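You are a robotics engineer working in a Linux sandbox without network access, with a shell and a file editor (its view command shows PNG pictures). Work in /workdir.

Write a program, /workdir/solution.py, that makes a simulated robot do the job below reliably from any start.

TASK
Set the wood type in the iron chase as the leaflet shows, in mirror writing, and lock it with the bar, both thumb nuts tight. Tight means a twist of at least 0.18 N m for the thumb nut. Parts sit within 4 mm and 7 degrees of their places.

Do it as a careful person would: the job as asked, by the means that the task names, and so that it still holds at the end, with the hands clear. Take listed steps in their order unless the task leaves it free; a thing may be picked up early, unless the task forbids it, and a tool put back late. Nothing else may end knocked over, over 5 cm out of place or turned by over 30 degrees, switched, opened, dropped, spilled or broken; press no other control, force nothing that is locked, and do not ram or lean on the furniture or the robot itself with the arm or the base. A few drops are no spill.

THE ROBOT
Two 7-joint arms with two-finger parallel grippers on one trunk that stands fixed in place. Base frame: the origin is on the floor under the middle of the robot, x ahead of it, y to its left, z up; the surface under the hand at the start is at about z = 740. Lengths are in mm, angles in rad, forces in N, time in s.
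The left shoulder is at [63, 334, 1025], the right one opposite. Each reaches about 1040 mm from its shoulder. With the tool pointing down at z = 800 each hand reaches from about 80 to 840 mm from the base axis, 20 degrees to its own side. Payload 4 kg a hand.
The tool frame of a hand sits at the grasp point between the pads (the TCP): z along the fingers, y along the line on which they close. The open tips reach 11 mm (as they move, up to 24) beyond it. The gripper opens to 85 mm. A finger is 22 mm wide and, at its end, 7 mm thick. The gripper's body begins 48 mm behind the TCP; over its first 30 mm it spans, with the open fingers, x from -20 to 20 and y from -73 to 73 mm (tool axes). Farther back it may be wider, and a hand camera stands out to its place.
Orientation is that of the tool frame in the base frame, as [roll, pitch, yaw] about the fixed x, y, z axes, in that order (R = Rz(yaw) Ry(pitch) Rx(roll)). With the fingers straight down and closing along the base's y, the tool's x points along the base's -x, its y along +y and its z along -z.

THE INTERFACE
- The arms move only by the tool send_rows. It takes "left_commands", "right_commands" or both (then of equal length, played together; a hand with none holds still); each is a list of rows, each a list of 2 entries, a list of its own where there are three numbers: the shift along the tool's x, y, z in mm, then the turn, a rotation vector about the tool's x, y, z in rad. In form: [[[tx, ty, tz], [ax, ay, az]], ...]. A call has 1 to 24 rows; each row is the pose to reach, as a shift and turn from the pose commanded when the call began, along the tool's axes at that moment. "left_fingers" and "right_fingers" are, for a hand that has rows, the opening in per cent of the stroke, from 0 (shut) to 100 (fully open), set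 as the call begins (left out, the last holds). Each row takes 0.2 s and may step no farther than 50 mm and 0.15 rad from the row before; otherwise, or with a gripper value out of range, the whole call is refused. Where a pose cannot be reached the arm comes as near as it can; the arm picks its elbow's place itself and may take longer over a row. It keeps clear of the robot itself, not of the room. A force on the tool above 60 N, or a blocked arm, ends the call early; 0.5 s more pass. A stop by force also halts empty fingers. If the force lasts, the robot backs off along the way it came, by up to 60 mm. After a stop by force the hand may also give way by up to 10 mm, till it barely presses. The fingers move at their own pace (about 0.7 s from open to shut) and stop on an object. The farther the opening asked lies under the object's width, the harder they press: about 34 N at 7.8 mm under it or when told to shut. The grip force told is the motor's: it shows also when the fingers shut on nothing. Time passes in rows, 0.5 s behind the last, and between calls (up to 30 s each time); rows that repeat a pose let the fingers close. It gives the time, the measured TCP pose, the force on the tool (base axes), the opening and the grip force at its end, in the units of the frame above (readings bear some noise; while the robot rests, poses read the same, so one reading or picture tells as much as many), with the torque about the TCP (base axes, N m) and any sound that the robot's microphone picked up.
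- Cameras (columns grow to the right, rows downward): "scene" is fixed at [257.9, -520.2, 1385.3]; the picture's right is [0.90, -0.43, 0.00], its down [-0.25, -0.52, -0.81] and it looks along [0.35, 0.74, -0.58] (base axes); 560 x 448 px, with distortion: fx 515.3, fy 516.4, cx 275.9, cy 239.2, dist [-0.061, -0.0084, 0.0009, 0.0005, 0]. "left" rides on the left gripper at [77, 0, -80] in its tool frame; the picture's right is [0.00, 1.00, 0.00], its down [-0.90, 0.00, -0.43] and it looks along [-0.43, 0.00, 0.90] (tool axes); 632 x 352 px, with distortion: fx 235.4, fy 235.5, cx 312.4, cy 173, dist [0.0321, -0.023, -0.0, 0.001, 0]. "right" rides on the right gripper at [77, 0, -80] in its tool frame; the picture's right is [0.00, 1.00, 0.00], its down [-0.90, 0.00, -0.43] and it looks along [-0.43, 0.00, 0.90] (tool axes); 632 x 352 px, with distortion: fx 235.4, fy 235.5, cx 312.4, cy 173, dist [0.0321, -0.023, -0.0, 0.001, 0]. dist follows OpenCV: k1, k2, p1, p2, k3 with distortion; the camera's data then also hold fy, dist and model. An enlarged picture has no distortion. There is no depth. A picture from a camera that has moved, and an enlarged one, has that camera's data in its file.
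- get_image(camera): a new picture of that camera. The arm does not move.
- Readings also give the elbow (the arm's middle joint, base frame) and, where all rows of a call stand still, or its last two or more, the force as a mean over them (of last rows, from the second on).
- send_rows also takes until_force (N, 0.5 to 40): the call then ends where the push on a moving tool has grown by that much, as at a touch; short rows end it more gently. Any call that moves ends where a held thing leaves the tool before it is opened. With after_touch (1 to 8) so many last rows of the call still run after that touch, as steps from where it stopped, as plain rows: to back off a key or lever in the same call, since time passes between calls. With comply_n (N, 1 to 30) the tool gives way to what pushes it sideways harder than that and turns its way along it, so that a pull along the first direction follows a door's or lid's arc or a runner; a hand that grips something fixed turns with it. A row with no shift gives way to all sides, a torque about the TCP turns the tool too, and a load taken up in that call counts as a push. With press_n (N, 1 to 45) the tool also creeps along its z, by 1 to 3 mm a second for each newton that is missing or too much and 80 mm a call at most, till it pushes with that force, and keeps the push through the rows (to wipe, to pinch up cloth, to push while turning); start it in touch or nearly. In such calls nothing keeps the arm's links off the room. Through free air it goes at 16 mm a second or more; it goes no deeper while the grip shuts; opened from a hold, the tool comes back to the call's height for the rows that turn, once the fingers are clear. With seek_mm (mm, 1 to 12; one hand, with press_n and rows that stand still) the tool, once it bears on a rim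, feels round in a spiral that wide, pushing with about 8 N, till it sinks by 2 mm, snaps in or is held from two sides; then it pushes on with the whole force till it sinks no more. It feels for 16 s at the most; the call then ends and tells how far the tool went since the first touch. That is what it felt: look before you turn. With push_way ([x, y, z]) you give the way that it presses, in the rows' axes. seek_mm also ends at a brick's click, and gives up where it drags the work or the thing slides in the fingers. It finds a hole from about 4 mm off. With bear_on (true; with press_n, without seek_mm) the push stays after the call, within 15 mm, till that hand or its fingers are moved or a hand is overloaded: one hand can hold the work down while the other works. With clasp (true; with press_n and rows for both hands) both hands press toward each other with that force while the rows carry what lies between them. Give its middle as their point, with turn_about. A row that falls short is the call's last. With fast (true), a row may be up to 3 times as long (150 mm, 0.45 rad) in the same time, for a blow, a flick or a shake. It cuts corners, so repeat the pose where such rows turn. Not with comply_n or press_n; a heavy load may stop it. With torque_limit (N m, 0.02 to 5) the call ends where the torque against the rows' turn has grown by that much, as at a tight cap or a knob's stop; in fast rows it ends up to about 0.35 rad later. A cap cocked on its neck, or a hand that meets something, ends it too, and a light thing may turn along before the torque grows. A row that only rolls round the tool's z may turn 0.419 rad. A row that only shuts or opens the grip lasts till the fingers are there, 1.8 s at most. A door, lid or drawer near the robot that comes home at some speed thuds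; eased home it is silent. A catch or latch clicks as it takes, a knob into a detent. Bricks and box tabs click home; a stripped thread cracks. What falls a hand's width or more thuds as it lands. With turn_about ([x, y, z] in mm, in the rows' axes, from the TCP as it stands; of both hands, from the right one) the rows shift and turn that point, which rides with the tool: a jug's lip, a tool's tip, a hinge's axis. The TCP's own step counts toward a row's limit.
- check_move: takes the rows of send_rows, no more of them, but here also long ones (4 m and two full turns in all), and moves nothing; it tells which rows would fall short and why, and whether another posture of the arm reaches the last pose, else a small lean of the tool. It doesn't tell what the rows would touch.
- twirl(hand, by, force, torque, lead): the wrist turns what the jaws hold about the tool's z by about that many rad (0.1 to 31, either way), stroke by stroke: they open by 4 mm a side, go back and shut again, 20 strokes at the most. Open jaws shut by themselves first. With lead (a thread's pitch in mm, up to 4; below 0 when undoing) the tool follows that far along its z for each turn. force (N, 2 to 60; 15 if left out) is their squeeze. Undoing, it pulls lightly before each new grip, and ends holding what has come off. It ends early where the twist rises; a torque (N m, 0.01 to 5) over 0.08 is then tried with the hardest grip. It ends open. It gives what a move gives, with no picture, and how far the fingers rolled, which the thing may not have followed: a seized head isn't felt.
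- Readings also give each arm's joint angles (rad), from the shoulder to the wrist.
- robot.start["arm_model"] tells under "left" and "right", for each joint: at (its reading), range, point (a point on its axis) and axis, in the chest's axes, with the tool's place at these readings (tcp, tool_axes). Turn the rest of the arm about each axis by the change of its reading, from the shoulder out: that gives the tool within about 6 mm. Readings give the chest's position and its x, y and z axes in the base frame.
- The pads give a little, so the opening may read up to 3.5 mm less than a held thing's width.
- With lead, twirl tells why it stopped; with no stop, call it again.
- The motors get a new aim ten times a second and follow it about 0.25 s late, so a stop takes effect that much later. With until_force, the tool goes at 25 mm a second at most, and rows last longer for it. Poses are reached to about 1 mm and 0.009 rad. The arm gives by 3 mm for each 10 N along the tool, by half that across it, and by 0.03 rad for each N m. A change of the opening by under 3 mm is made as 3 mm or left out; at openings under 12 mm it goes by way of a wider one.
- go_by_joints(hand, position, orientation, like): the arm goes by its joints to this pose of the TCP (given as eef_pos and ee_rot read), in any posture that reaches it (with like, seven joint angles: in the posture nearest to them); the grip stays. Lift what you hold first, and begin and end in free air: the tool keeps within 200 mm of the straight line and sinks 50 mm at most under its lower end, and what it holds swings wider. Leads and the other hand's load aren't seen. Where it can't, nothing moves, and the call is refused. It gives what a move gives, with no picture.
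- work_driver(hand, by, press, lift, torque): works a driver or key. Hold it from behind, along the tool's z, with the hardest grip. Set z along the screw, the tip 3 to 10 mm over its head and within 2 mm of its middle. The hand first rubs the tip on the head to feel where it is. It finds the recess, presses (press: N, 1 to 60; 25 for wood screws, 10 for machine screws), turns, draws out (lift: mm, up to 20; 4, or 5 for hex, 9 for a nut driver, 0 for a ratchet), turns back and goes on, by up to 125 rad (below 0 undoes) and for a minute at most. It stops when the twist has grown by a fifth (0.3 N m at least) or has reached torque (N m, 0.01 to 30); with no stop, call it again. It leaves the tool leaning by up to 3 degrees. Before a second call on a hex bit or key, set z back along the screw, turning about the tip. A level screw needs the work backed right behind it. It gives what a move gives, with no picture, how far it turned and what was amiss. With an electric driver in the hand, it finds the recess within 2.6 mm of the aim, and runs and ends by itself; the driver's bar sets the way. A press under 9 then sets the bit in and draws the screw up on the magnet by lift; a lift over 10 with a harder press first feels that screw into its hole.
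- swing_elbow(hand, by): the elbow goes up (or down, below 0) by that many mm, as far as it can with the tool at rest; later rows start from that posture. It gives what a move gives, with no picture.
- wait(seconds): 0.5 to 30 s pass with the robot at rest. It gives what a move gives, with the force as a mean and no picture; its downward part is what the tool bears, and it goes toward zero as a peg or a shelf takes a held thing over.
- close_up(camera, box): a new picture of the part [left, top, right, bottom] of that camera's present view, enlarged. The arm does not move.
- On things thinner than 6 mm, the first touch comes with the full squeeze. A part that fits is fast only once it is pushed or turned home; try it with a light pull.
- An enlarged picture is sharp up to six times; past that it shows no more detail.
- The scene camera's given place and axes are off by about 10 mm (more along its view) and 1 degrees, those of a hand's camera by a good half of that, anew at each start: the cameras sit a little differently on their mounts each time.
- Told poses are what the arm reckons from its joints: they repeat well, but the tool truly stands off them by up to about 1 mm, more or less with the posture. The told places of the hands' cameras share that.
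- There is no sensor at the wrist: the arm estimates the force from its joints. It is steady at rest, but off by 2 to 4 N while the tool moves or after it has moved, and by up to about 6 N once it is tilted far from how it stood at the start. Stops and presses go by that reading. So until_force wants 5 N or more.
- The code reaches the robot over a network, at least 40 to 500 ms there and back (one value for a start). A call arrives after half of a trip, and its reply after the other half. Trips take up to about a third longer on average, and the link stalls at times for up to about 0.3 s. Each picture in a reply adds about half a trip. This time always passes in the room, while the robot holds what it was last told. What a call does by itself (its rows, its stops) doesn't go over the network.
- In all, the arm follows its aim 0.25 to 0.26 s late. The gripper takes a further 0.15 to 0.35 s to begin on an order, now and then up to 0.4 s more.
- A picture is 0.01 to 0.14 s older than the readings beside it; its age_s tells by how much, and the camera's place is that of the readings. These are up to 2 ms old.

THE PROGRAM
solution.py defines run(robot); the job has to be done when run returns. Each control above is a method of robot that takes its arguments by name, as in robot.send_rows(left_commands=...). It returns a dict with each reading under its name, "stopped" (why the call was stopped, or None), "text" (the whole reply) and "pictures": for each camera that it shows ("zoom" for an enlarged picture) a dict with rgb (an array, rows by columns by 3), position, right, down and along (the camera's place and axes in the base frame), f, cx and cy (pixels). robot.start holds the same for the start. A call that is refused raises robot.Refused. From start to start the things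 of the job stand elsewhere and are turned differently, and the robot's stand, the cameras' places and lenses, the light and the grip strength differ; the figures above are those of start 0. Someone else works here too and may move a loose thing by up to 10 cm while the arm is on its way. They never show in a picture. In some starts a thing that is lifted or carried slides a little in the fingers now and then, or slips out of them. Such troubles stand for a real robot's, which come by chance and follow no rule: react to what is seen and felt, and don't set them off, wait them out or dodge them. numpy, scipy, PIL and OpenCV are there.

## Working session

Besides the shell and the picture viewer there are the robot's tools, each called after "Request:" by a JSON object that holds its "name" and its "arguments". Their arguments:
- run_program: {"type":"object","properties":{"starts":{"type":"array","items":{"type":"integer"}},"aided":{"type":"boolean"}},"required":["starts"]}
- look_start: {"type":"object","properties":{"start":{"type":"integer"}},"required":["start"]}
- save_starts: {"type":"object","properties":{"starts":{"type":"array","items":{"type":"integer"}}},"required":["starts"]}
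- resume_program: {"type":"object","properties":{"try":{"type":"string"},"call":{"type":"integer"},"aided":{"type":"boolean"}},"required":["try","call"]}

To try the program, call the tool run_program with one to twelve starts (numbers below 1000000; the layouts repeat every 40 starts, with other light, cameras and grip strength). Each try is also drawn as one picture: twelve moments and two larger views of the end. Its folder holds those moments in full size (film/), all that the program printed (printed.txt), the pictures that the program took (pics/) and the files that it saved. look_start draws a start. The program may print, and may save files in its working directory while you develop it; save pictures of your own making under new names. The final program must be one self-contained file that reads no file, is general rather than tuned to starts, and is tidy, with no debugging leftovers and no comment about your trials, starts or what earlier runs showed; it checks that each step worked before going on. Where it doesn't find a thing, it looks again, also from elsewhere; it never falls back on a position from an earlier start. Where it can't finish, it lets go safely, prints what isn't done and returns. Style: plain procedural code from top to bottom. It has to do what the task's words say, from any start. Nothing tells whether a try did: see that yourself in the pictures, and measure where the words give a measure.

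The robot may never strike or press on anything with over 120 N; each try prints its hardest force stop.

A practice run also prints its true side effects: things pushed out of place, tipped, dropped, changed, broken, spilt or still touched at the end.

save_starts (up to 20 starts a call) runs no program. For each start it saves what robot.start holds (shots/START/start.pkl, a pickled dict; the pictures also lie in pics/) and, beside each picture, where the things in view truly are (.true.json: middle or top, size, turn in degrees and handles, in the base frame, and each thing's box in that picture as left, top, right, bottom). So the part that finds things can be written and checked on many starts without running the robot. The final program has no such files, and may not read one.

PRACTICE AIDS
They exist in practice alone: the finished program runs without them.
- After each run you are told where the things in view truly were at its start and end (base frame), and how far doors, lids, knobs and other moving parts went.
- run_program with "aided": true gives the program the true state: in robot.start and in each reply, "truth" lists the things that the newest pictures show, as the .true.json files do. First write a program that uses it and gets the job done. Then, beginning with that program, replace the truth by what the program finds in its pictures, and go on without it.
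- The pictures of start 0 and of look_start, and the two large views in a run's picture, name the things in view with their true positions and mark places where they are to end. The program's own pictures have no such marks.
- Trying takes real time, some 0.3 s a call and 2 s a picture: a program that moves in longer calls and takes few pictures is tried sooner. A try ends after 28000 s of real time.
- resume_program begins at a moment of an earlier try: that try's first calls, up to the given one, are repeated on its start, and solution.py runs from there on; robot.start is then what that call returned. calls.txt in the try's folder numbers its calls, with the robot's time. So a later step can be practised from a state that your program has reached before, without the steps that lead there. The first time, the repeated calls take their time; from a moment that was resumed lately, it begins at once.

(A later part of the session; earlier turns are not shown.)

```bash
cd /workdir; cat dev/p1.py dev/p2.py dev/p3.py | cut -c1-200
```

```text
"""Set THANK / YOU in mirror writing in the iron chase and lock it with the bar and nuts.

Lengths are in mm, angles in rad, poses are 4 x 4 matrices in the base frame.
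"""
from functools import lru_cache
from itertools import product
from types import SimpleNamespace as Record

import cv2
import numpy as np
from numpy.lib.stride_tricks import sliding_window_view
from scipy.ndimage import distance_transform_edt
from scipy.spatial.transform import Rotation

DEG = np.pi / 180
X, Y, Z = np.eye(3)


class Unfinished(Exception):
    """The job cannot be carried on."""


# ---------------------------------------------------------------- poses

def unit(v):
    return v / np.maximum(np.linalg.norm(v, axis=-1, keepdims=True), 1e-9)


def wrap(angle):
    return (angle + np.pi) % (2 * np.pi) - np.pi


def turn(vector):
    """The pose that turns by this rotation vector."""
    pose = np.eye(4)
    pose[:3, :3] = cv2.Rodrigues(np.asarray(vector, float))[0]
    return pose


def shift(vector):
    pose = np.eye(4)
    pose[:3, 3] = vector
    return pose


def inverse(pose):
    return np.linalg.inv(pose)


def apply(pose, points):
    return np.asarray(points) @ pose[:3, :3].T + pose[:3, 3]


def rotation_vector(pose):
    return Rotation.from_matrix(pose[:3, :3]).as_rotvec()


def heading(vector):
    return np.arctan2(vector[1], vector[0])


def direction(angle):
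    return np.array([np.cos(angle), np.sin(angle), 0.0])


def swing(start, end):
    """The rotation vector of the shortest turn from one unit vector to another."""
    axis = np.cross(start, end)
    return unit(axis) * np.arctan2(np.linalg.norm(axis), start @ end)


def flat_pose(point, yaw):
    return shift(point) @ turn(Z * yaw)


def nudge(values):
    """A small change of pose; turns are given as the way they move a point 50 mm out."""
    return shift(values[:3]) @ turn(values[3:6] / 50)


# ---------------------------------------------------------------- the arms

UPPER_ARM, FOREARM, HAND_LENGTH = 420.8, 314.4, 309.5
REACH = 722                      # shoulder to wrist, with the elbow still a little bent
WRIST_ROLL = 2.88
SHOULDER = {"left": np.array([60.0, 330, 1025]), "right": np.array([60.0, -330, 1025])}
PARKED = {"left": np.array([330.0, 360, 1060]), "right": np.array([330.0, -360, 1060])}
JOINT_SIGNS = {"left": np.array([-1, 1, 1, 1, 1, 1, 1]), "right": np.array([1, 1, -1, 1, -1, 1, -1])}
JOINT_AXES, LINKS = np.array([Z, Y, Z, Y, Z, Y, Z]), (0, 0, UPPER_ARM, 0, FOREARM, 0, HAND_LENGTH)
ELBOW_ROOM = 65.0                # from the elbow's middle to the wall
FINGERS_DOWN = turn(Y * np.pi)
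STROKE = 85.0
OUT_OF_REACH = "out of reach"


def wrist_offset(hand, tool):
    return tool[:3, 3] - HAND_LENGTH * tool[:3, 2] - SHOULDER[hand]


def joint_angles(hand, tool):
    """The joint angles for a tool pose, with the elbow up."""
    arm = wrist_offset(hand, tool)
    span = np.linalg.norm(arm)
    elbow = np.arccos(np.clip((span ** 2 - UPPER_ARM ** 2 - FOREARM ** 2) / (2 * UPPER_ARM * FOREARM), -1, 0.99))
    lean = np.arccos(arm[2] / span) - np.arctan2(FOREARM * np.sin(elbow), UPPER_ARM + FOREARM * np.cos(elbow))
    rest = (turn(Z * heading(arm)) @ turn(Y * (lean + elbow))).T @ tool
    wrist = [np.arctan2(rest[1, 2], rest[0, 2]), np.arccos(rest[2, 2]), np.arctan2(-rest[2, 1], rest[2, 0])]
    return JOINT_SIGNS[hand] * np.array([heading(arm), lean, 0, elbow] + wrist)


def strain(hand, tool):
    """How near a pose is to the arm's limits: 0 is at ease, infinite out of reach or at the other, parked arm."""
    span = np.linalg.norm(wrist_offset(hand, tool))
    ahead, across, _ = apply(tool, -Z * HAND_LENGTH) - PARKED[hand] * [1, -1, 1]
    if not 270 < span < REACH or np.hypot(max(0, ahead), across) < 200:
        return np.inf
    sideways, bend, roll = abs(joint_angles(hand, tool)[4:])
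    margins = [(REACH - span) / 25, (1.3 - sideways) / 0.15, (bend - 0.25) / 0.1, (1.95 - bend) / 0.1,
               (WRIST_ROLL - roll) / 0.4]
    return np.inf if min(margins) < 0 else sum(max(0, 1 - margin) for margin in margins)


def joint_frames(hand, joints):
    frames = [shift(SHOULDER[hand])]
    for angle, axis, length in zip(JOINT_SIGNS[hand] * joints, JOINT_AXES, LINKS):
        frames.append(frames[-1] @ turn(axis * angle) @ shift(Z * length))
    return np.array(frames)


def elbow_path(hand, joints, poses):
    """Where the elbow will be as the tool goes through poses: the arm moves its joints as little as it can."""
    frames, path = joint_frames(hand, joints), []
    for pose in poses:
        tool, axes = frames[-1] @ turn(Z * np.pi), np.einsum("nij,nj->ni", frames[:-1, :3, :3], JOINT_AXES)
        jacobian = np.c_[np.cross(axes, tool[:3, 3] - frames[:-1, :3, 3]), axes].T
        step = np.r_[pose[:3, 3] - tool[:3, 3], rotation_vector(pose @ inverse(tool))]
        joints = joints + JOINT_SIGNS[hand] * (np.linalg.pinv(jacobian) @ step)
        frames = joint_frames(hand, joints)
        path.append(frames[3, :3, 3])


def command(cell, control, **arguments):
    cell.reading = getattr(cell.robot, control)(**arguments)
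    return cell.reading


def tool_pose(cell, hand):
    pose = shift(cell.reading[hand + "_eef_pos"])
    pose[:3, :3] = Rotation.from_euler("xyz", cell.reading[hand + "_ee_rot"]).as_matrix()
    return pose


def opening(cell, hand):
    return cell.reading[hand + "_gripper_width"]


def clear_of_wall(cell, hand, poses):
    """Those first poses in which the elbow stays off the wall. An elbow that hangs toward it is raised."""
    def path():
        return elbow_path(hand, cell.reading[hand + "_joint angles"], poses)[:, 1]

    limit = cell.wall - ELBOW_ROOM
    for _ in range(3):
        if cell.reading[hand + "_joint angles"][2] < -0.15 and path().max() > limit:
            command(cell, "swing_elbow", hand=hand, by=200)
    near = path() > max(limit, cell.reading[hand + "_elbow"][1] + 10)
    return poses[:max(1, near.argmax())] if near.any() else poses


def follow(cell, hand, poses, **options):
    """Send the tool through poses. Tells why it stopped early, or None."""
    while poses:
        leg = clear_of_wall(cell, hand, poses[:24])
        steps = [inverse(cell.aim[hand]) @ pose for pose in leg]
        rows = [[step[:3, 3].tolist(), rotation_vector(step).tolist()] for step in steps]
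        reply = command(cell, "send_rows", **{hand + "_commands": rows}, **options)
        if reply["stopped"] or OUT_OF_REACH in reply["text"]:
            cell.aim[hand] = tool_pose(cell, hand)
            return reply["stopped"] or OUT_OF_REACH
        cell.aim[hand], poses = leg[-1], poses[len(leg):]
    return None


def line(start, end, step):
    """Poses along the straight way from start to end."""
    way, spin = end[:3, 3] - start[:3, 3], rotation_vector(inverse(start) @ end)
    count = int(max(np.linalg.norm(way) / step, np.linalg.norm(spin) / 0.12)) + 1
    return [shift(way * share) @ start @ turn(spin * share) for share in np.arange(1, count + 1) / count]


def move(cell, hand, pose, step=25, **options):
    """Send the tool straight to a pose. Tells why it stopped early, or None. After a touch its aim is on the line."""
    start = cell.aim[hand]
    stopped = follow(cell, hand, line(start, pose, step), **options)
    if "on the row's line" in str(stopped):
        cell.aim[hand] = min(line(start, pose, 0.1), key=lambda aim: np.linalg.norm((aim - cell.aim[hand])[:3, 3]))
    return stopped


def move_by(cell, hand, way, step=25, **options):
    return move(cell, hand, shift(way) @ cell.aim[hand], step, **options)


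def sweep(cell, hand, start, end):
    """Poses from start to end that turn the hand the way round that the wrist allows."""
    tilts = [swing(-Z, pose[:3, 2]) for pose in (start, end)]
    yaws = [heading(-(turn(-tilt) @ pose)[:3, 0]) for tilt, pose in zip(tilts, (start, end))]
    joints = JOINT_SIGNS[hand] * (joint_angles(hand, end) - cell.reading[hand + "_joint angles"])
    expected = joints[0] + joints[2] + joints[4] * 0.3 - joints[6]
    spin = expected + wrap(yaws[1] - yaws[0] - expected)
    way, lean = end[:3, 3] - start[:3, 3], tilts[1] - tilts[0]
    count = int(max(np.linalg.norm(way) / 40, (abs(spin) + np.linalg.norm(lean)) / 0.14)) + 1
    return [shift(start[:3, 3] + way * share) @ turn(tilts[0] + lean * share)
            @ turn(Z * (yaws[0] + spin * share)) @ FINGERS_DOWN for share in np.arange(1, count + 1) / count]


def fingers(hand, width):
    """The option of a move that sets the fingers to a width."""
    return {hand + "_fingers": float(np.clip(width / STROKE * 100, 0, 100))}


def set_fingers(cell, hand, width):
    follow(cell, hand, [cell.aim[hand]], **fingers(hand, width))


def go_elbow_up(cell, hand, pose):
    """Go to a pose by the joints, with the elbow up. Tells whether the arm did."""
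    try:
        reply = command(cell, "go_by_joints", hand=hand, position=pose[:3, 3].tolist(),
                        orientation=Rotation.from_matrix(pose[:3, :3]).as_euler("xyz").tolist(),
                        like=joint_angles(hand, pose).tolist())
    except cell.robot.Refused:
        return False
    cell.aim[hand] = tool_pose(cell, hand) if reply["stopped"] else pose
    return not reply["stopped"]

# ---------------------------------------------------------------- shapes of the parts
#
# The chase's frame lies in the middle of its top, as in the leaflet's view from above:
# x runs along the slots, away from the studs, and y points to the upper line.
# Every other part has its frame in the middle of its body, z up when it lies right.

TABLE = 740.0
BOARD = np.array([300.0, 440.0, 9.0])
CHASE = np.array([168.0, 168.0, 18.0])
SLOT_LENGTH, SLOT_WIDTH, SLOT_DEPTH, SLOT_Y = 136.0, 27.1, 9.3, 24.0
STUDS = np.array([[-55.5, 68.0, 11.0], [-55.5, -68.0, 11.0]])
BLOCK_LENGTH, BLOCK_HEIGHT, RELIEF = 26.0, 21.4, 1.6
NUT_RADIUS, NUT_HEIGHT, HEAD_HEIGHT, COLLAR_RADIUS, BORE = 12.8, 16.0, 10.0, 7.0, 3.2
PLATE, HANDLE, TONGUE = np.array([162.0, 24.4, 5.2]), np.array([42.0, 12, 14]), np.array([24.0, 24.4, 8.8])
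BAR_HOLE, TONGUE_ROOT, TONGUE_TIP = 3.4, 3.0, 18.0      # below its root a tongue tapers to the width of its tip

# The two lines, each from the closed end of its slot toward the bar.
LINES = {SLOT_Y: ["T", "H", "A", "N", "K"], -SLOT_Y: ["red leaf", "Y", "O", "U", "green leaf"]}
WIDTH = {"T": 20, "H": 22, "A": 24, "N": 23, "K": 21,
         "red leaf": 23.5, "Y": 22, "O": 20.5, "U": 20.5, "green leaf": 23.5}


def mirrored(half):
    return half + [(-x, y) for x, y in half[::-1] if x]


def half_turned(half):
    return half + [(-x, -y) for x, y in half]


def rectangle(size, x=0.0, y=0.0):
    return [(x + i * size[0] / 2, y + j * size[1] / 2) for i, j in ((1, -1), (1, 1), (-1, 1), (-1, -1))]


def circle(radius, x=0.0, count=12):
    return [(x + radius * np.cos(a), radius * np.sin(a)) for a in np.arange(count) * 2 * np.pi / count]


# Outlines of the raised faces, anticlockwise; holes run the other way.
LEAF = [mirrored([(0.4, -10.8), (0.5, -6.7), (6.8, -7.1), (6.1, -4.7), (10.0, -0.9), (8.9, 0.1), (9.6, 3.6),
                  (6.8, 2.8), (5.9, 4.0), (3.4, 2.0), (4.0, 7.2), (2.2, 6.8), (0, 10.7)])]
GLYPHS = {
    "T": [mirrored([(1.6, -10.4), (1.6, 7.2), (7.9, 7.2), (7.9, 10.4)])],
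    "H": [mirrored([(5.7, -1.6), (5.7, -10.4), (8.9, -10.4), (8.9, 10.4), (5.7, 10.4), (5.7, 1.6)])],
    "A": [mirrored([(5.0, -5.5), (7.2, -10.4), (9.9, -10.4), (9.9, -8.4), (1.9, 10.4)]),
          [(0, 6.4), (3.7, -2.3), (-3.7, -2.3)]],
    "N": [half_turned([(-6.2, -10.4), (6.2, 5.2), (6.2, -10.4), (9.4, -10.4), (9.4, 10.4)])],
    "K": [[(5.2, -10.4), (8.4, -10.4), (8.4, 10.4), (5.2, 10.4), (5.2, 1.2), (-4.3, 10.4), (-8.4, 10.4),
           (-0.4, 1.9), (-8.4, -10.4), (-4.8, -10.4), (2.3, -0.8), (5.2, -3.5)]],
    "Y": [mirrored([(1.6, -10.4), (1.6, -1.2), (8.9, 9.1), (8.9, 10.4), (5.8, 10.4), (0, 2.3)])],
    "O": [mirrored([(0, -10.5), (3.6, -9.9), (5.9, -8.5), (7.6, -6), (8.2, -3.3), (8.2, 3.3), (7.6, 6),
                    (5.9, 8.5), (3.6, 9.9), (0, 10.5)]),
          mirrored([(0, 7.2), (2.4, 6.8), (4.4, 4.9), (5, 2.8), (5, -2.8), (4.4, -4.9), (2.4, -6.8), (0, -7.2)])],
    "U": [mirrored([(0, -10.5), (3.7, -9.9), (6.1, -8.3), (7.7, -5.9), (8.2, -3), (8.2, 10.4), (5, 10.4),
                    (5, -2.6), (4.3, -4.9), (2.4, -6.6), (0, -7.1)])],
    "red leaf": LEAF, "green leaf": LEAF}

# When an edge shows: by whether its face and its wall look toward the camera (no/no, no/yes, yes/no, yes/yes).
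CORNER, RIM, FOOT, SKYLINE, FLAT = range(5)
SHOWS = np.array([[0, 1, 1, 1], [0, 0, 1, 0], [0, 0, 0, 1], [0, 1, 1, 0], [0, 0, 1, 1]], bool)


def ring(polygon, z, face, rule, spacing, sign=0):
    """Edge samples round a level polygon. A row is: point, tangent, face normal, wall normal, rule, sign.

    The sign is 1 where the picture gets brighter along the wall's normal, -1 where darker, 0 if unknown.
    """
    corners = np.c_[np.array(polygon, float), np.full(len(polygon), z)]
    rows = []
    for a, b in zip(corners, np.roll(corners, -1, axis=0)):
        count, tangent = int(np.linalg.norm(b - a) / spacing + 0.5), unit(b - a)
        rows += [np.r_[a + (b - a) * (i + 0.5) / count, tangent, face, np.cross(tangent, Z), rule, sign]
                 for i in range(count)]
    return np.reshape(rows, (-1, 14))


def relief(polygon, low, high, spacing, sign):
    """The outline of a dark raised shape: its rim where the wall is hidden, else the wall's foot."""
    return np.vstack([ring(polygon, high, Z, RIM, spacing, sign), ring(polygon, low, Z, FOOT, spacing, sign)])


def prism(polygon, low, high, spacing, upright=CORNER):
    corners = np.c_[np.array(polygon, float), np.zeros(len(polygon))]
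    walls = np.cross(unit(np.roll(corners, -1, axis=0) - corners), Z)
    count = int((high - low) / spacing + 0.5)
    posts = [np.r_[corner + Z * (low + (high - low) * (i + 0.5) / count), Z, walls[k - 1], walls[k], upright, 0]
             for k, corner in enumerate(corners) for i in range(count)]
    return np.vstack([ring(polygon, high, Z, CORNER, spacing), ring(polygon, low, -Z, CORNER, spacing)] + posts)


def block_edges(name):
    top = BLOCK_HEIGHT / 2
    body = prism(rectangle((WIDTH.get(name, 22), BLOCK_LENGTH)), -top, top, 3)
    return np.vstack([body] + [relief(outline, top, top + RELIEF, 2.5, 1) for outline in GLYPHS.get(name, [])])


def bore_edges():
    return np.vstack([ring(circle(BORE)[::-1], side * NUT_HEIGHT / 2, Z * side, FLAT, 1.7) for side in (1, -1)])


def nut_edges():
    top = NUT_HEIGHT / 2
    collar = prism(circle(COLLAR_RADIUS, count=16), -top, top - HEAD_HEIGHT, 2.5, SKYLINE)
    return np.vstack([prism(circle(NUT_RADIUS, count=24), top - HEAD_HEIGHT, top, 3, SKYLINE),
                      collar[collar[:, 2] < top - HEAD_HEIGHT - 0.1], bore_edges()])


def bar_edges():
    top = PLATE[2] / 2
    plate = prism(rectangle(PLATE), -top, top, 4)
    plate = plate[(abs(plate[:, 0]) < PLATE[0] / 2 - 3) | (abs(plate[:, 1]) < PLATE[1] / 2 - 3)]
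    plate = plate[(plate[:, 2] > 0.1 - top) | (abs(abs(plate[:, 0]) - SLOT_Y) > TONGUE[0] / 2)]
    holes = [ring(circle(BAR_HOLE, x)[::-1], top * side, Z * side, FLAT, 1.7) for x in STUDS[:, 1] for side in (1, -1)]
    wedge = mirrored([(TONGUE_TIP / 2, -top - TONGUE[2]), (TONGUE[1] / 2, -top - TONGUE_ROOT), (TONGUE[1] / 2, -top)])
    tongues = np.vstack([prism(wedge, x - TONGUE[0] / 2, x + TONGUE[0] / 2, 3) for x in LINES])
    tongues[:, :12] = np.roll(tongues[:, :12].reshape(-1, 4, 3), 1, axis=2).reshape(-1, 12)      # lay them along x
    lumps = np.vstack([prism(rectangle(HANDLE), top, top + HANDLE[2], 3), tongues])
    return np.vstack([plate, lumps[abs(lumps[:, 2]) > top + 0.1]] + holes)


def chase_edges(lines):
    body = relief(rectangle(CHASE), -CHASE[2], 0, 7, 1)
    body = body[abs(body[:, :2]).min(axis=1) < CHASE[0] / 2 - 8]
    slots = [relief(rectangle((SLOT_LENGTH, SLOT_WIDTH), 0, y)[::-1], -SLOT_DEPTH, 0, 5, 1) for y in lines]
    return np.vstack([body] + slots)


EDGES = {name: block_edges(name) for name in list(GLYPHS) + ["block"]}
EDGES.update(nut=nut_edges(), bore=bore_edges(), bar=bar_edges(), chase=chase_edges(LINES), outside=chase_edges([]))


def lattice(low, high, spacing):
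    """Points on the faces of a box."""
    counts = np.ceil((np.array(high) - low) / spacing).astype(int) + 1
    points = np.array(list(product(*map(np.linspace, low, high, counts))))
    return points[((points == low) | (points == high)).any(axis=1)]


# The room that the parts take, as boxes: (pose of the middle, size).
SOLIDS = {name: [(shift(Z * RELIEF / 2), (width, BLOCK_LENGTH, BLOCK_HEIGHT + RELIEF))] for name, width in WIDTH.items()}
SOLIDS["block"] = [(np.eye(4), (22, BLOCK_LENGTH, 22))]
SOLIDS["nut"] = [(flat_pose(Z * (NUT_HEIGHT - HEAD_HEIGHT) / 2, yaw), (24.2, 10, HEAD_HEIGHT))
                 for yaw in np.arange(0, 180, 45) * DEG] + [(np.eye(4), (10.5, 10.5, NUT_HEIGHT))]
SOLIDS["bar"] = ([(np.eye(4), PLATE), (shift(Z * (PLATE[2] + HANDLE[2]) / 2), HANDLE)]
                 + [(shift([x, 0, -(PLATE[2] + depth) / 2]), (TONGUE[0], width, depth)) for x in LINES
                    for width, depth in ((TONGUE[1], TONGUE_ROOT), (TONGUE_TIP, TONGUE[2]))])
SOLIDS["chase"] = [(shift(-Z * CHASE[2] / 2), CHASE)] + [(shift(stud * [1, 1, 0.5]), (6, 6, stud[2])) for stud in STUDS]
```

```bash
cd /workdir; cat dev/p4.py dev/p5.py dev/p6.py | cut -c1-200
```

```text
# ---------------------------------------------------------------- pictures

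def camera_pose(picture):
    pose = shift(picture["position"])
    pose[:3, :3] = Rotation.from_matrix(np.c_[picture["right"], picture["down"], picture["along"]]).as_matrix()
    return pose


def project(view, points):
    """Pixels of points given in the camera's frame."""
    return points[..., :2] / np.maximum(points[..., 2:], 1) * view.focus + view.centre


def sample(image, pixels):
    return cv2.remap(image, pixels.astype(np.float32), None, cv2.INTER_LINEAR, borderValue=[np.nan] * 3)


def take_view(cell, hand, point, zoom):
    """An enlarged picture from a hand's camera, round a point."""
    wide = cell.lens[hand]
    size = np.array(wide["rgb"].shape[1::-1])
    ray = apply(inverse(tool_pose(cell, hand) @ cell.mount[hand]), point)
    half = size / zoom / 2
    middle = np.clip(ray[:2] / ray[2] * wide["f"] + [wide["cx"], wide["cy"]], half, size - half)
    picture = cell.robot.close_up(camera=hand, box=np.r_[middle - half, middle + half].tolist())["pictures"]["zoom"]
    tool = camera_pose(picture) @ inverse(cell.told_mount[hand])
    view = Record(image=cv2.GaussianBlur(picture["rgb"].astype(np.float32), (0, 0), 0.7), focus=picture["f"],
                  centre=np.array([picture["cx"], picture["cy"]]), tool=tool, camera=tool @ cell.mount[hand])
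    return without(view, finger_shapes(tool, opening(cell, hand)))


def without(view, shapes):
    """The view with convex things blanked out, each given by its corners."""
    image = view.image.copy()
    for points in shapes:
        points = apply(inverse(view.camera), points)
        if points[:, 2].min() > 10:
            cv2.fillConvexPoly(image, cv2.convexHull(project(view, points).astype(np.int32)), [np.nan] * 3)
    return Record(**{**vars(view), "image": image})


def finger_shapes(tool, width):
    points = gripper_points(round(width))
    return [apply(tool, points[(points[:, 2] > -35) & (side * points[:, 1] > 0)]) for side in (1, -1)]


def flatten(view, plane, half, scale):
    """The view drawn on the x-y plane of a pose: columns follow its x, rows its y."""
    axes = [np.arange(-reach, reach + scale / 2, scale) for reach in half]
    grid = np.dstack(np.meshgrid(*axes) + (np.zeros((len(axes[1]), len(axes[0]))),))
    image, shrink = view.image, scale * view.focus / abs(view.camera[2, 3] - plane[2, 3])
    if shrink > 1.5:
        image = cv2.GaussianBlur(image, (0, 0), 0.4 * shrink)
    return sample(image, project(view, apply(inverse(view.camera) @ plane, grid)))


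def blueness(image):
    return (image[..., 2] - image[..., 0]) / (image[..., 2] + image[..., 0] + 10)


# ---------------------------------------------------------------- fitting shapes to edges

def visible_edges(name, view, pose):
    """A part's edge samples that the camera sees, with their pixels and normals; the pose is in its frame."""
    edges = EDGES[name]
    toward = unit(inverse(pose)[:3, 3] - edges[:, :3])
    face, wall = (toward * edges[:, 6:9]).sum(axis=1), (toward * edges[:, 9:12]).sum(axis=1)
    end_on = abs((toward * edges[:, 3:6]).sum(axis=1)) > 0.97
    shown = SHOWS[edges[:, 12].astype(int), 2 * (face > 0) + (wall > 0)] & ~end_on
    edges, toward = edges[shown], toward[shown]
    if name in ("nut", "bar"):
        sight = edges[:, None, :3] + toward[:, None] * np.arange(2, 18, 3)[:, None]
        edges = edges[gaps(sight, SOLIDS[name]) > -0.4]
    pixels = project(view, apply(pose, edges[:, :3]))
    tangent = unit(project(view, apply(pose, edges[:, :3] + edges[:, 3:6])) - pixels)
    return edges, pixels, np.c_[-tangent[:, 1], tangent[:, 0]]


def find_edges(name, view, pose, reach):
    """Where the picture shows each sample's edge, within reach mm of where the pose puts it."""
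    edges, pixels, normals = visible_edges(name, view, pose)
    if not len(edges):
        return None
    mm = apply(pose, edges[:, :3])[:, 2] / view.focus
    steps = np.linspace(-1, 1, 2 * int(np.clip(reach / mm.mean(), 3, 60)) + 1)
    stride = steps[1] - steps[0]
    offsets = np.r_[-1 - 2 * stride, -1 - stride, steps, 1 + stride, 1 + 2 * stride] * (reach / mm)[:, None]
    profile = np.log(sample(view.image, pixels[:, None] + normals[:, None] * offsets[..., None]) + 25)
    change = profile[:, 2:] - profile[:, :-2]
    inside = np.isfinite(change).all(axis=(1, 2))
    change = np.nan_to_num(change)
    strength = np.linalg.norm(change, axis=2) * (change.sum(axis=2) * edges[:, 13:] >= 0)
    peak = (strength[:, 1:-1] >= strength[:, :-2]) & (strength[:, 1:-1] > strength[:, 2:])
    merit = np.minimum(strength[:, 1:-1], 0.35 + 0.1 * strength[:, 1:-1]) * peak * (1 - 0.6 * steps ** 2)
    best, each = merit.argmax(axis=1) + 1, np.arange(len(edges))
    before, at, after = strength[each, best - 1], strength[each, best], strength[each, best + 1]
    fine = np.clip(0.5 * (before - after) / np.minimum(before - 2 * at + after, -1e-6), -0.5, 0.5)
    offset = (steps[best - 1] + fine * stride) * reach
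    weight = np.clip((at - 0.03) / 0.15, 0, 1) * (merit.max(axis=1) > 0)
    return Record(points=edges[inside, :3], normals=normals[inside], mm=mm[inside], offset=offset[inside],
                  pixels=(pixels + normals * (offset / mm)[:, None])[inside], weight=weight[inside])


def fit_edges(name, views, place, spread, reaches):
    """Find the values for which place(values, view), a pose in the camera's frame, fits the views.

    spread tells how far each value may be from nought. Gives the values and the share of edges that match.
    """
    spread = np.array(spread, float)
    values, free = np.zeros(len(spread)), np.flatnonzero(spread)
    for reach in reaches:
        found = [(view, find_edges(name, view, place(values, view), reach)) for view in views]
        found = [(view, seen) for view, seen in found if seen is not None and len(seen.points)]
        if not found:
            return values, 0.0

        def misses(trial):
            return np.concatenate([((project(view, apply(place(trial, view), seen.points)) - seen.pixels)
                                    * seen.normals).sum(axis=1) * seen.mm for view, seen in found])

        weight, miss = np.concatenate([seen.weight for _, seen in found]), misses(values)
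        slopes = np.array([(misses(values + 0.01 * np.eye(len(values))[i]) - miss) / 0.01 for i in free]).T
        step, prior = np.zeros(len(free)), spread[free] ** -2
        for scale in np.array([0.6, 0.35, 0.2, 0.2]) * reach:
            trust = weight / (1 + ((miss + slopes @ step) / scale) ** 2) ** 2 / (2 * scale) ** 2
            step = -np.linalg.solve(slopes.T * trust @ slopes + np.diag(prior),
                                    slopes.T * trust @ miss + prior * values[free])
        values[free] += step
    return values, float(np.mean(weight * np.exp(-((miss + slopes @ step) / 0.45) ** 2)))


def fit_pose(name, views, pose, spread, reaches, axes=np.eye(4)):
    """Refine the pose of a part. The spread is for shifts and turns along the axes of a given pose."""
    pivot = shift(pose[:3, 3] - axes[:3, 3]) @ axes
    own = inverse(pivot) @ pose

    def moved(values):
        return pivot @ nudge(values) @ own

    values, match = fit_edges(name, views, lambda v, view: inverse(view.camera) @ moved(v), spread, reaches)
    return moved(values), match


# ---------------------------------------------------------------- room to move

TRAVEL_HEIGHT = 850.0
LEAFLET_LEAN, LEAFLET_SIZE = 32 * DEG, np.array([200.0, 420, 315])
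NEIGHBOUR_HEIGHT = 26.0          # of the things right of the board, above its top
WALL_GAP = 425.0                 # from the board's middle to the wall on its left


@lru_cache(maxsize=64)
def gripper_points(width, play=0):
    """Points on the outside of the gripper and wrist, in the tool's frame; each finger may open by play."""
    tip, inner = finger_tip(width), width / 2 + play
    crank = 0.8 * (1 - 2 * inner / STROKE)
    knuckle = np.array([37 + 31.5 * np.cos(crank) + 4 * np.sin(crank), -86 + 33 * np.sin(crank)])
    link = np.linspace([inner + 32, tip - 51], knuckle, 4)
    finger = [([-11, width / 2, tip - 22], [11, inner + 7, tip], 5.5),
              ([-7, inner + 7, tip - 37], [7, inner + 13, tip - 6], 8),
              ([-14, inner, tip - 51], [14, inner + 30, tip - 37], 15)]
    body = [([-20, -42, -85], [20, 42, -48], 28), ([-53, -17, -122], [-30, 17, -85], 25),
            ([66, -13, -116], [100, 13, -83], 34), ([35, -45, -165], [80, 45, -135], 45),
            ([-42, -42, -250], [42, 42, -100], 50), ([-48, -48, -355], [48, 48, -265], 96)]
    points = np.vstack([lattice(*piece) for piece in finger] + [np.c_[np.full(4, x), link] for x in (-16, 16)])
    return np.vstack([points, points * [1, -1, 1]] + [lattice(*piece) for piece in body])


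def finger_tip(width):
    """How far the tips reach beyond the TCP; they swing on an arc."""
    return np.sqrt(57.15 ** 2 - (width / 2 - 6.2) ** 2) - 33.5


def gaps(points, boxes):
    """The least distance from each set of points to any of the boxes, up to 100; below nought inside."""
    columns = np.ascontiguousarray(points.reshape(-1, 3).T, np.float32)
    least = np.full(columns.shape[1], 100, np.float32)
    for pose, size in boxes:
        into = np.float32(inverse(pose))
        outside = abs(into[:3, :3] @ columns + into[:3, 3:]) - np.float32(size)[:, None] / 2
        least = np.minimum(least, outside.max(axis=0))
    return least.reshape(points.shape[:-1]).min(axis=-1)


def corners(solids):
    return np.vstack([apply(pose, np.array(list(product((-0.5, 0.5), repeat=3))) * size) for pose, size in solids])


def solids(name, pose):
    return [(pose @ middle, size) for middle, size in SOLIDS[name]]


def shapes(parts):
    return [corners(solids(part.name, part.pose)) for part in parts]


def obstacles(cell, but=None):
    return cell.fixtures + [solid for part in cell.parts if part is not but for solid in solids(part.name, part.pose)]


def raised(hand, pose, height):
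    """A pose lifted to a height. It leans less there if the wrist needs that."""
    lifted = shift(Z * max(0, height - pose[2, 3])) @ pose
    eased = shift(lifted[:3, 3]) @ turn(-0.2 * swing(-Z, pose[:3, 2])) @ shift(-pose[:3, 3]) @ pose
    return eased if strain(hand, eased) < strain(hand, lifted) == np.inf else lifted


def travel(cell, hand, pose, load=np.zeros((0, 3)), **options):
    """Bring the tool and the points of its load to a pose, above all else. Tells why it stopped early, or None."""
    start, points = cell.aim[hand], np.vstack([gripper_points(STROKE / 2, STROKE / 4), load])
    for height in TRAVEL_HEIGHT + np.array([0, 30, 60, 100]):
        first, last = raised(hand, start, height), raised(hand, pose, height)
        way = sweep(cell, hand, first, last)
        if gaps(np.array([apply(tool, points) for tool in way]), obstacles(cell)).min() > 12:
            break
    stopped = follow(cell, hand, ([] if np.allclose(start, first) else line(start, first, 25)) + way, **options)
    if stopped == OUT_OF_REACH or not stopped and abs(cell.reading[hand + "_joint angles"][2]) > 0.35:
        stopped = None if go_elbow_up(cell, hand, last) else stopped or cell.reading["stopped"]
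    return stopped or (None if np.allclose(last, pose) else move(cell, hand, pose, 15))


def park(cell, hand):
    """Put a hand out of the way, high up on its own side."""
    travel(cell, hand, flat_pose(PARKED[hand], np.pi) @ FINGERS_DOWN)


def use_hand(cell, hand):
    if cell.hand != hand:
        park(cell, cell.hand)
        cell.hand = hand


def sighting(cell, hand, point, offset):
    """A free tool pose from which the camera shows a point from about this offset, or None."""
    outward, options = unit((point - SHOULDER[hand]) * [1, 1, 0]), []
    for back, lean, roll in product((0, 30, 60, 100, 150), np.arange(0, 37, 12) * DEG, np.arange(-150, 151, 20) * DEG):
        tool = turn(np.cross(outward, Z) * lean) @ turn(Z * (heading(-outward) + roll)) @ FINGERS_DOWN
        tool = shift(point + offset - outward * back - (tool @ cell.mount[hand])[:3, 3]) @ tool
        ray = apply(inverse(tool @ cell.mount[hand]), point)
        across, down = ray[:2] / ray[2]
        if abs(across) < 0.9 and -0.5 < down < 0.02 and strain(hand, tool) < np.inf:
            twist = abs(joint_angles(hand, tool)[6] - cell.reading[hand + "_joint angles"][6])
            options.append((back / 30 + lean + 0.5 * abs(across) + abs(down + 0.3) + 0.15 * twist, tool))
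    points, boxes = gripper_points(STROKE), obstacles(cell)
    options.sort(key=lambda option: option[0])
    return next((tool for _, tool in options if gaps(apply(tool, points), boxes) > 25), None)


def look(cell, hand, point, offset, zoom):
    """Go and take a view of a point. Gives a list, empty where the arm cannot get there."""
    tool = sighting(cell, hand, point, offset)
    if tool is None:
        return []
    use_hand(cell, hand)
    return [] if travel(cell, hand, tool, **fingers(hand, STROKE)) else [take_view(cell, hand, point, zoom)]


# ---------------------------------------------------------------- the bench, the chase and the cameras

MAP_MIDDLE, MAP_HALF, MAP_SCALE = np.array([600.0, 120, 0]), (360, 440), 2
MAP_CORNER = MAP_MIDDLE[:2] - MAP_HALF
NEAREST = 300.0                  # no hand works nearer to the trunk
LOOKOUTS = [np.array([x, y, TABLE]) for x, row in ((390, (350, 120, -110)), (590, (-110, 120, 350)),
                                                   (770, (350, 120, -110))) for y in row]
LOOKOUT_SHIFTS = [[0, 0, 0], [-40, 50, 20], [30, -50, 40]]


def overview(cell, offset):
    return [view for point in LOOKOUTS for view in look(cell, "left", point + offset, Z * 410, 1.6)]


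def blend(layers):
    """The mean of those layers that have a value."""
    seen = np.isfinite(layers).sum(axis=0)
    return np.where(seen, np.nansum(layers, axis=0) / np.maximum(seen, 1), np.nan).astype(np.float32)


def map_layers(views, height):
    return [flatten(view, shift(MAP_MIDDLE + Z * height), MAP_HALF, MAP_SCALE) for view in views]


def map_point(pixel, height):
    return np.r_[MAP_CORNER + np.array(pixel) * MAP_SCALE, height]


def spot_board(views):
    """The pose of the middle of the blue board's top, or None."""
    image = np.nan_to_num(blend(map_layers(views, TABLE + BOARD[2])))
    blue = (blueness(image) > 0.1) & (image[..., 2] > 1.15 * image[..., 1])
    _, labels, stats, _ = cv2.connectedComponentsWithStats(
        cv2.morphologyEx(blue.astype(np.uint8), cv2.MORPH_OPEN, np.ones((5, 5))))
    areas = stats[1:, cv2.CC_STAT_AREA] * MAP_SCALE ** 2
    if areas.max(initial=0) < 0.5 * BOARD[0] * BOARD[1]:
        return None
    middle, _, angle = cv2.minAreaRect(cv2.findNonZero(np.uint8(labels == areas.argmax() + 1)))
    return flat_pose(map_point(middle, TABLE + BOARD[2]), ((angle + 45) % 90 - 45) * DEG)


def spot_leaflet(views, board):
    """The pose of the left end of the leaflet's foot: where behind the board the wood turns white."""
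    tint = blueness(blend(map_layers(views, TABLE)))
    along = np.arange(-400.0, 400, 4)
    span = np.ones(int(LEAFLET_SIZE[1] / 4))
    best = (-np.inf, None)
    for gap, yaw in product(np.arange(14, 110, 1.5), np.arange(-8, 8.1, 1) * DEG):
        foot = board @ flat_pose([BOARD[0] / 2 + gap, 0, -BOARD[2]], yaw)
        points = apply(foot, [Y * along[:, None] + X * side for side in (-3, 3)])
        before, behind = sample(tint, (points[..., :2] - MAP_CORNER) / MAP_SCALE)
        steps = np.convolve(np.nan_to_num(behind - before), span)[:len(along)]
        if steps.max() > best[0]:
            best = (steps.max(), foot @ shift(Y * along[steps.argmax()]))
    return best[1]


def spot_chase(views, barred):
    """The chase's rough pose, or None: a dark square with two lighter slots, and perhaps the bar across them."""
    height = TABLE + BOARD[2] + CHASE[2]
    image = blend(map_layers(views, height)).max(axis=2)
    image = np.log(np.nan_to_num(image, nan=np.nanmedian(image)) + 25)
    grid = np.dstack(np.meshgrid(*[np.arange(-52, 53) * MAP_SCALE] * 2))
    best = (0.45, None)
    for yaw in np.arange(0, 360 if barred else 180, 3) * DEG:
        x, y = (grid @ turn(Z * yaw)[:2, :2]).transpose(2, 0, 1)
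        slots = (abs(x) < SLOT_LENGTH / 2) & (abs(abs(y) - SLOT_Y) < SLOT_WIDTH / 2)
        light = (np.maximum(abs(x), abs(y)) > CHASE[0] / 2) | barred & (abs(x - STUDS[0, 0]) < PLATE[1] / 2)
        pattern = cv2.GaussianBlur(np.float32(np.maximum(0.7 * slots, light)), (0, 0), 1.5)
        _, score, _, corner = cv2.minMaxLoc(cv2.matchTemplate(image, pattern, cv2.TM_CCOEFF_NORMED))
        if score > best[0]:
            best = (score, flat_pose(map_point(np.array(corner) + 52, height), yaw))
    LOG("spot_chase", best[0], best[1] is not None and best[1][:3, 3])
    return best[1]


def with_lettering_below(views, chase):
    """Of the chase's two ways round, the one that has its name below the lower line."""
    def lettering(pose):
        patches = [flatten(view, pose @ shift([20, -66, 0]), (38, 5), 1).min(axis=2) for view in views]
        return np.median([np.std(np.log(patch + 25)) for patch in patches if np.isfinite(patch).all()] or [0])

    return max((chase, chase @ turn(Z * np.pi)), key=lettering)


def is_set(cell, name):
    return any(part.name == name and part.in_place for part in cell.parts)


def furnish(cell, board, leaflet, chase):
    """List what stands fast, as boxes to keep clear of. Parts that are set go with the chase."""
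    depth, _, slant = LEAFLET_SIZE
    for part in cell.parts:
        if part.in_place:
            part.pose = chase @ inverse(cell.chase) @ part.pose
    cell.board, cell.leaflet, cell.chase, cell.wall = board, leaflet, chase, board[1, 3] + WALL_GAP
    cell.fixtures = [(shift([600, 0, TABLE - 100]), (2000, 2000, 200)),
                     (board @ shift(-Z * BOARD[2] / 2), BOARD),
                     (board @ shift([0, -BOARD[1] / 2 - 305, 0]), (BOARD[0], 600, 2 * NEIGHBOUR_HEIGHT)),
                     (board @ shift(Y * (WALL_GAP + 100)), (2000, 200, 2000)),
                     (leaflet @ turn(Y * LEAFLET_LEAN) @ shift([depth / 2, -500, slant / 2]), (depth, 1010, slant))]
    cell.fixtures += solids("chase", chase)


def fit_mount(cell, hand, views, chase, reaches):
    """Fit the camera's place on the hand and the chase's pose to views from several sides."""
    def mount(values):
        return cell.mount[hand] @ nudge(values[:6])

    def place(values, view):
        return inverse(view.tool @ mount(values)) @ chase @ nudge(values[6:])

    edges = "outside" if any(part.in_place for part in cell.parts) else "chase"
    values, match = fit_edges(edges, views, place, [8, 8, 8, 0.6, 0.6, 0.6, 20, 20, 0, 0, 0, 3], reaches)
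    cell.mount[hand] = mount(values)
    for view in views:
        view.camera = view.tool @ cell.mount[hand]
    return chase @ nudge(values[6:]), match


def calibrate(cell, hand):
    """Look at the chase from all round and learn where the hand's camera sits. Gives the chase's pose, or None."""
    chase, views, match = cell.chase, [], 0
    outward = heading(chase[:3, 3] - SHOULDER[hand])
    for offset in [Z * 260] + [direction(outward + angle * DEG) * 110 + Z * 220 for angle in (-65, -135, 180, 135, 65)]:
        views += look(cell, hand, chase[:3, 3], offset, 1.4)
        chase, match = fit_mount(cell, hand, views, chase, [16, 10, 6, 3, 1.5, 1])
    LOG("calibrated", hand, chase[:3, 3], heading(chase[:3, 0]) / DEG, len(views), match=match)
    return with_lettering_below(views, chase) if match > 0.4 and len(views) > 3 else None


def learn_bench(cell):
    """Find the board, the leaflet and the chase, and calibrate the left camera. Gives the overview."""
    for offset in LOOKOUT_SHIFTS:
        views = overview(cell, offset)
        board, chase = (spot_board(views), spot_chase(views, is_set(cell, "bar"))) if views else (None, None)
        if board is None or chase is None:
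            continue
        furnish(cell, board, spot_leaflet(views, board) @ shift(-X * 15), chase)
        chase = calibrate(cell, "left")
        for view in views:
            view.camera = view.tool @ cell.mount["left"]
        board = spot_board(views)
        if board is not None and chase is not None:
            furnish(cell, board, spot_leaflet(views, board), chase)
            return [without(view, finger_shapes(view.tool, STROKE)) for view in views]
    raise Unfinished("the chase on its board was not found")
```

```bash
cd /workdir; cat dev/p8.py; cat dev/mont.py dev/x_drop.py dev/x_cfg.py dev/x_res.py; ls runs/038_start59 | head -30 | tr '\n' ' '
```

```text
# ---------------------------------------------------------------- choosing how to hold and where to put down

PLAY = 4.0                       # between an open finger and the part
LEAST_GAP = 1.5
STEEPEST = 55 * DEG
STROKE_TURN = 70 * DEG           # a nut must take this much turning before it is let go
SQUARELY = [np.eye(4)]
ASKEW = [shift(Z * 20) @ turn(axis * 10 * DEG) @ shift(-Z * 20) for axis in (X, -X, Z, -Z)]
# How a nut and the bar may be put down. The odd angles are steps on the way back to upright.
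LIES = {"nut": [turn(Y * angle * DEG) for angle in (0, 90, 105, 180)],
        "bar": [turn(X * angle * DEG) for angle in (0, 20, -20, 90, -90, 112.5, -112.5, 180)]}


def grasps_round(axis, middle, size, depths, offsets, cost=0):
    """Grasps on a box that close along an axis, from all round it: (tool in the part's frame, width, cost).

    The middle of the tips lies at a depth beyond the box's middle, and at an offset across the pads.
    """
    square, width, ways = np.eye(4), float(axis @ size), []
    square[:3, :3] = np.c_[np.roll(axis, -1), axis, np.roll(axis, 1)]
    face = np.array(list(product(np.linspace(-0.47, 0.47, 16), [0], np.linspace(-0.47, 0.47, 16))))
    face = apply(square, face) * size + middle
    for angle, depth, offset in product(np.arange(0, 360, 10) * DEG, depths, offsets):
        tips = shift(middle) @ square @ turn(Y * angle) @ shift([offset, 0, depth])
        x, _, z = apply(inverse(tips), face).T
        touched = np.mean((abs(x) < 11) & (z < 0)) * np.prod(size) / width
        if touched > 55:
            ways += [(tips @ shift(-Z * finger_tip(width)) @ side, width, cost + 170 / touched + 0.03 * abs(offset))
                     for side in CUBE_TURNS[::2]]
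    return ways


@lru_cache(maxsize=None)
def grasps(name):
    """All ways to hold a part, without those in which a finger would meet the part itself."""
    if name == "nut":
        middle, head = Z * (NUT_HEIGHT - HEAD_HEIGHT) / 2, np.array([14, 2 * NUT_RADIUS, HEAD_HEIGHT])
        ways = (grasps_round(Y, middle, head, (1, 3, 5), (0,)) + grasps_round(Y, middle, head, (2,), (-9, 9), 2)
                + grasps_round(Z, 0 * Z, np.array([12, 12, NUT_HEIGHT]), (1, 3, 5), (0,), 2))
    elif name == "bar":
        handle, sideways = Z * (PLATE[2] + HANDLE[2]) / 2, range(-10, 11, 2)
        tongues = TONGUE + X * 2 * SLOT_Y
        ways = (grasps_round(Y, handle, HANDLE, (0, 2, 4), (0,))
                + grasps_round(X, handle, HANDLE, (-4, -2, 0, 2, 4), sideways)
                + grasps_round(X, -Z * (PLATE[2] + TONGUE[2]) / 2, tongues, (0, 3), (-11, -9, 9, 11), 2)
                + [way for x in (-53, 53) for way in grasps_round(Z, X * x, np.r_[22, PLATE[1:]], (0, 3), (0,), 3)])
    else:
        size = np.array(SOLIDS[name][0][1])
        ways = [way for axis in (X, Y, Z)
                for way in grasps_round(axis, 0 * Z, size, (-6, -3.5, -1.5, 1.5), (-7, -3.5, 0, 3.5, 7))]
    tools, widths, costs = map(np.array, zip(*ways))
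    free = hand_gaps(tools, widths + 2 * PLAY, 0, SOLIDS[name]) > LEAST_GAP
    return Record(tools=tools[free], widths=widths[free], costs=costs[free])


def hand_gaps(tools, widths, play, boxes):
    """How much room the gripper has at each of these poses."""
    room = np.zeros(len(tools))
    for width in set(widths):
        these = tools[widths == width]
        points = gripper_points(width, play) @ these[:, :3, :3].transpose(0, 2, 1) + these[:, None, :3, 3]
        room[widths == width] = gaps(points, boxes)
    return room


def about(pose, angle):
    """The turn about the upright line through a pose, clockwise from above."""
    return shift(pose[:3, 3]) @ turn(-Z * angle) @ shift(-pose[:3, 3])


def close_to(poses, pose):
    turned_alike = (poses[:, :3, :3] * pose[:3, :3]).sum(axis=(1, 2)) > 1 + 2 * np.cos(16 * DEG)
    return turned_alike & (np.linalg.norm(poses[:, :3, 3] - pose[:3, 3], axis=1) < 12)


def grasp_costs(cell, part, pose, stroke=0.0, skew=np.eye(4)):
    """What it costs each hand to hold a part in this pose by each grasp, and to turn it by a stroke."""
    ways = grasps(part.name)
    boxes = [box for box in obstacles(cell, part) if gaps(pose[None, :3, 3], [box]) < 99]
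    tools = pose @ ways.tools @ skew
    tilts = np.arccos(np.clip(-tools[:, 2, 2], -1, 1))
    usable = np.flatnonzero(tilts < STEEPEST)
    room = hand_gaps(tools[usable], ways.widths[usable], PLAY, boxes + cell.fixtures[2:5])
    costs = np.full((len(cell.hands), len(tools)), np.inf)
    own = ways.costs + (tilts / (30 * DEG)) ** 2 + sum(0.7 * close_to(tools, tool) for tool in cell.tried)
    for index, gap in zip(usable[room > LEAST_GAP], room[room > LEAST_GAP]):
        base = own[index] + 0.3 * max(0, 4.5 - gap) + 0.05 * max(0, 10 - gap)
        costs[:, index] = [base + max(strain(hand, about(pose, angle) @ tools[index]) for angle in {0, stroke / 2, stroke})
                           + (hand != "left") for hand in cell.hands]
    return costs


def alike(name, pose):
    """The poses in which a part looks the same."""
    return [pose @ spin for spin in yawed([np.eye(4)], 360, {"nut": 15, "bar": 180, "H": 180, "N": 180, "O": 180}.get(name, 360))]


def free_spots(cell, part):
    """Level, uncluttered places in front of the robot, the best first."""
    radius, boxes, spots = np.linalg.norm(corners(SOLIDS[part.name]), axis=1).max(), obstacles(cell, part)[2:], []
    for x, y in product(range(380, 601, 15), range(-120, 361, 15)):
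        heights = floor_heights(cell, np.array([x, y, 0]), min(radius + 12, 50))
        point = np.array([x, y, heights[0]])
        room = min(gaps(point[None] + Z * 8, boxes), radius + 55) - radius
        if len(heights) == 1 and heights[0] < TABLE + BOARD[2] + 1 and room > 0:
            spots.append((room - 0.05 * np.hypot(x - 480, y - 70), point))
    chosen = []
    for _, point in sorted(spots, key=lambda spot: -spot[0]):
        if all(np.linalg.norm(point - other) > 70 for other in chosen):
            chosen.append(point)
    return chosen[:3]


def rests(cell, part, spot):
    """The poses in which a part can be put down on a spot, with nothing else under it."""
    faces = LIES.get(part.name, FACE_UP[:5])
    poses = [resting(part.name, attitude, spot, spot[2]) for attitude in yawed(faces, 360, 45)]
    points = np.vstack([apply(middle, lattice(-np.array(size) / 2, np.array(size) / 2, 10))
                        for middle, size in SOLIDS[part.name]])
    boxes = obstacles(cell, part)[1 if spot[2] == TABLE else 2:]
    return [pose for pose in poses if gaps(apply(pose, points) * [1, 1, 0] + Z * (spot[2] + 4), boxes) > 5]


def plan(cell, part, goal, skews=SQUARELY):
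    """The first of the cheapest chain of moves that brings a part to its goal, or None.

    With no goal the part is to end upright on a free spot. A move has one hand and one grasp.
    """
    sources = list(product(alike(part.name, part.pose), skews))
    leaving = np.array([grasp_costs(cell, part, pose, skew=skew) for pose, skew in sources])
    if np.isinf(leaving).all():
        return None
    direct, ending = None, None
    if goal is not None:
        goals = alike(part.name, goal)
        ending = np.array([grasp_costs(cell, part, pose, STROKE_TURN * (part.name == "nut")) for pose in goals])
        if part.name == "bar":   # only in a nearly upright hand do its holes find the studs
            ending[..., -grasps("bar").tools[:, 2, 2] < np.cos(25 * DEG)] = np.inf
        direct = cheapest(part, sources, leaving, goals, ending, True)
    if direct and direct.cost < 9:
        return direct
    for spot in free_spots(cell, part):
        stops = rests(cell, part, spot)
        if not stops:
            continue
        holding = np.array([grasp_costs(cell, part, pose) for pose in stops])
        if goal is None:
            onward = np.array([0 if pose[2, 2] > 0.9 else np.inf for pose in stops])
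        else:
            onward = (holding + ending.min(axis=0)).min(axis=(1, 2)) + 2
        for _ in range(3):
            onward = np.minimum(onward, (holding + (holding + onward[:, None, None]).min(axis=0)).min(axis=(1, 2)) + 2)
        onward = onward + sum(2 * close_to(np.array(stops), stop) for stop in cell.tried)
        staged = cheapest(part, sources, leaving, stops, holding + onward[:, None, None], False)
        if staged:
            return direct if direct and direct.cost < staged.cost else staged
    return direct


def cheapest(part, sources, leaving, targets, arriving, final):
    """The cheapest single move from one of the sources to one of the targets, or None."""
    total = leaving.min(axis=0) + arriving.min(axis=0)
    hand, index = np.unravel_index(total.argmin(), total.shape)
    if total[hand, index] == np.inf:
        return None
    (source, skew), ways = sources[leaving[:, hand, index].argmin()], grasps(part.name)
    return Record(name=part.name, hand=list(SHOULDER)[hand], grasp=ways.tools[index], width=ways.widths[index],
                  source=source, skew=skew, target=targets[arriving[:, hand, index].argmin()], final=final,
                  cost=total[hand, index])
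import sys
from PIL import Image, ImageDraw
def mont(ims,cols,out,scale=1,labels=None):
    ims=[Image.open(i) if isinstance(i,str) else (i if isinstance(i,Image.Image) else Image.fromarray(i)) for i in ims]
    if scale!=1: ims=[i.resize((int(i.width*scale),int(i.height*scale)),Image.LANCZOS) for i in ims]
    w=max(i.width for i in ims);h=max(i.height for i in ims)
    W=Image.new('RGB',(w*cols,h*((len(ims)+cols-1)//cols)))
    for k,i in enumerate(ims):
        W.paste(i,((k%cols)*w,(k//cols)*h))
        if labels: ImageDraw.Draw(W).text(((k%cols)*w+2,(k//cols)*h+2),str(labels[k]),fill=(255,255,0))
    W.save(out)
if __name__=='__main__':
    mont(sys.argv[3:],int(sys.argv[2]),sys.argv[1])


_RNG = np.random.default_rng(int('0' + _os.getcwd().partition('start')[2]) + DROP_SEED)
_ARMED = [False]; _DROPS = {}
_follow = follow
def follow(cell, hand, poses, **options):
    if not _ARMED[0]:
        return _follow(cell, hand, poses, **options)
    _ARMED[0] = False
    k = int(_RNG.integers(0, max(1, len(poses) - 3)))
    stopped = _follow(cell, hand, poses[:k], **options)
    stopped = stopped or _follow(cell, hand, poses[k:k + 4], **fingers(hand, 85))
    LOG('EVENT test drop at', cell.reading[hand + '_eef_pos'])
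    return 'the held thing left the tool'
_carry = carry
def carry(cell, job, pose):
    kind = job.name if job.name in ('nut', 'bar') else 'block'
    if _DROPS.get(kind, 0) < DROP_MOST[kind] and _RNG.random() < DROP_CHANCE[kind] and job.final:
        _DROPS[kind] = _DROPS.get(kind, 0) + 1
        _ARMED[0] = True
    return _carry(cell, job, pose)

DROP_SEED = 100
DROP_MOST = dict(block=4, bar=1, nut=2)
DROP_CHANCE = dict(block=0.3, bar=1, nut=0.7)


def run(robot):
    state, views = pickle.load(open(RESUME, 'rb'))
    cell = Record(robot=robot, reading=robot.start, **state)
    for hand in SHOULDER:
        cell.aim[hand] = tool_pose(cell, hand)
    _CALLS[0] = int(RESUME[-8:-4]); _CELL[0] = cell
    try:
        set_type(cell)
        if RESUME_LOCK: lock(cell)
        print('done')
    except Unfinished as e:
        print(e)
    withdraw(cell)
calls.txt cell0000.pkl cell0162.pkl cell0186.pkl cell0212.pkl cell0230.pkl cell0288.pkl cell0308.pkl cell0327.pkl cell0345.pkl film film.png id0065.pkl id0073.pkl id0081.pkl id0089.pkl id0097.pkl id0107.pkl id0115.pkl id0124.pkl id0144.pkl id0149.pkl id0154.pkl id0162.pkl id0256.pkl id0390.pkl id0427.pkl id0465.pkl id0502.pkl id0546.pkl 
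```

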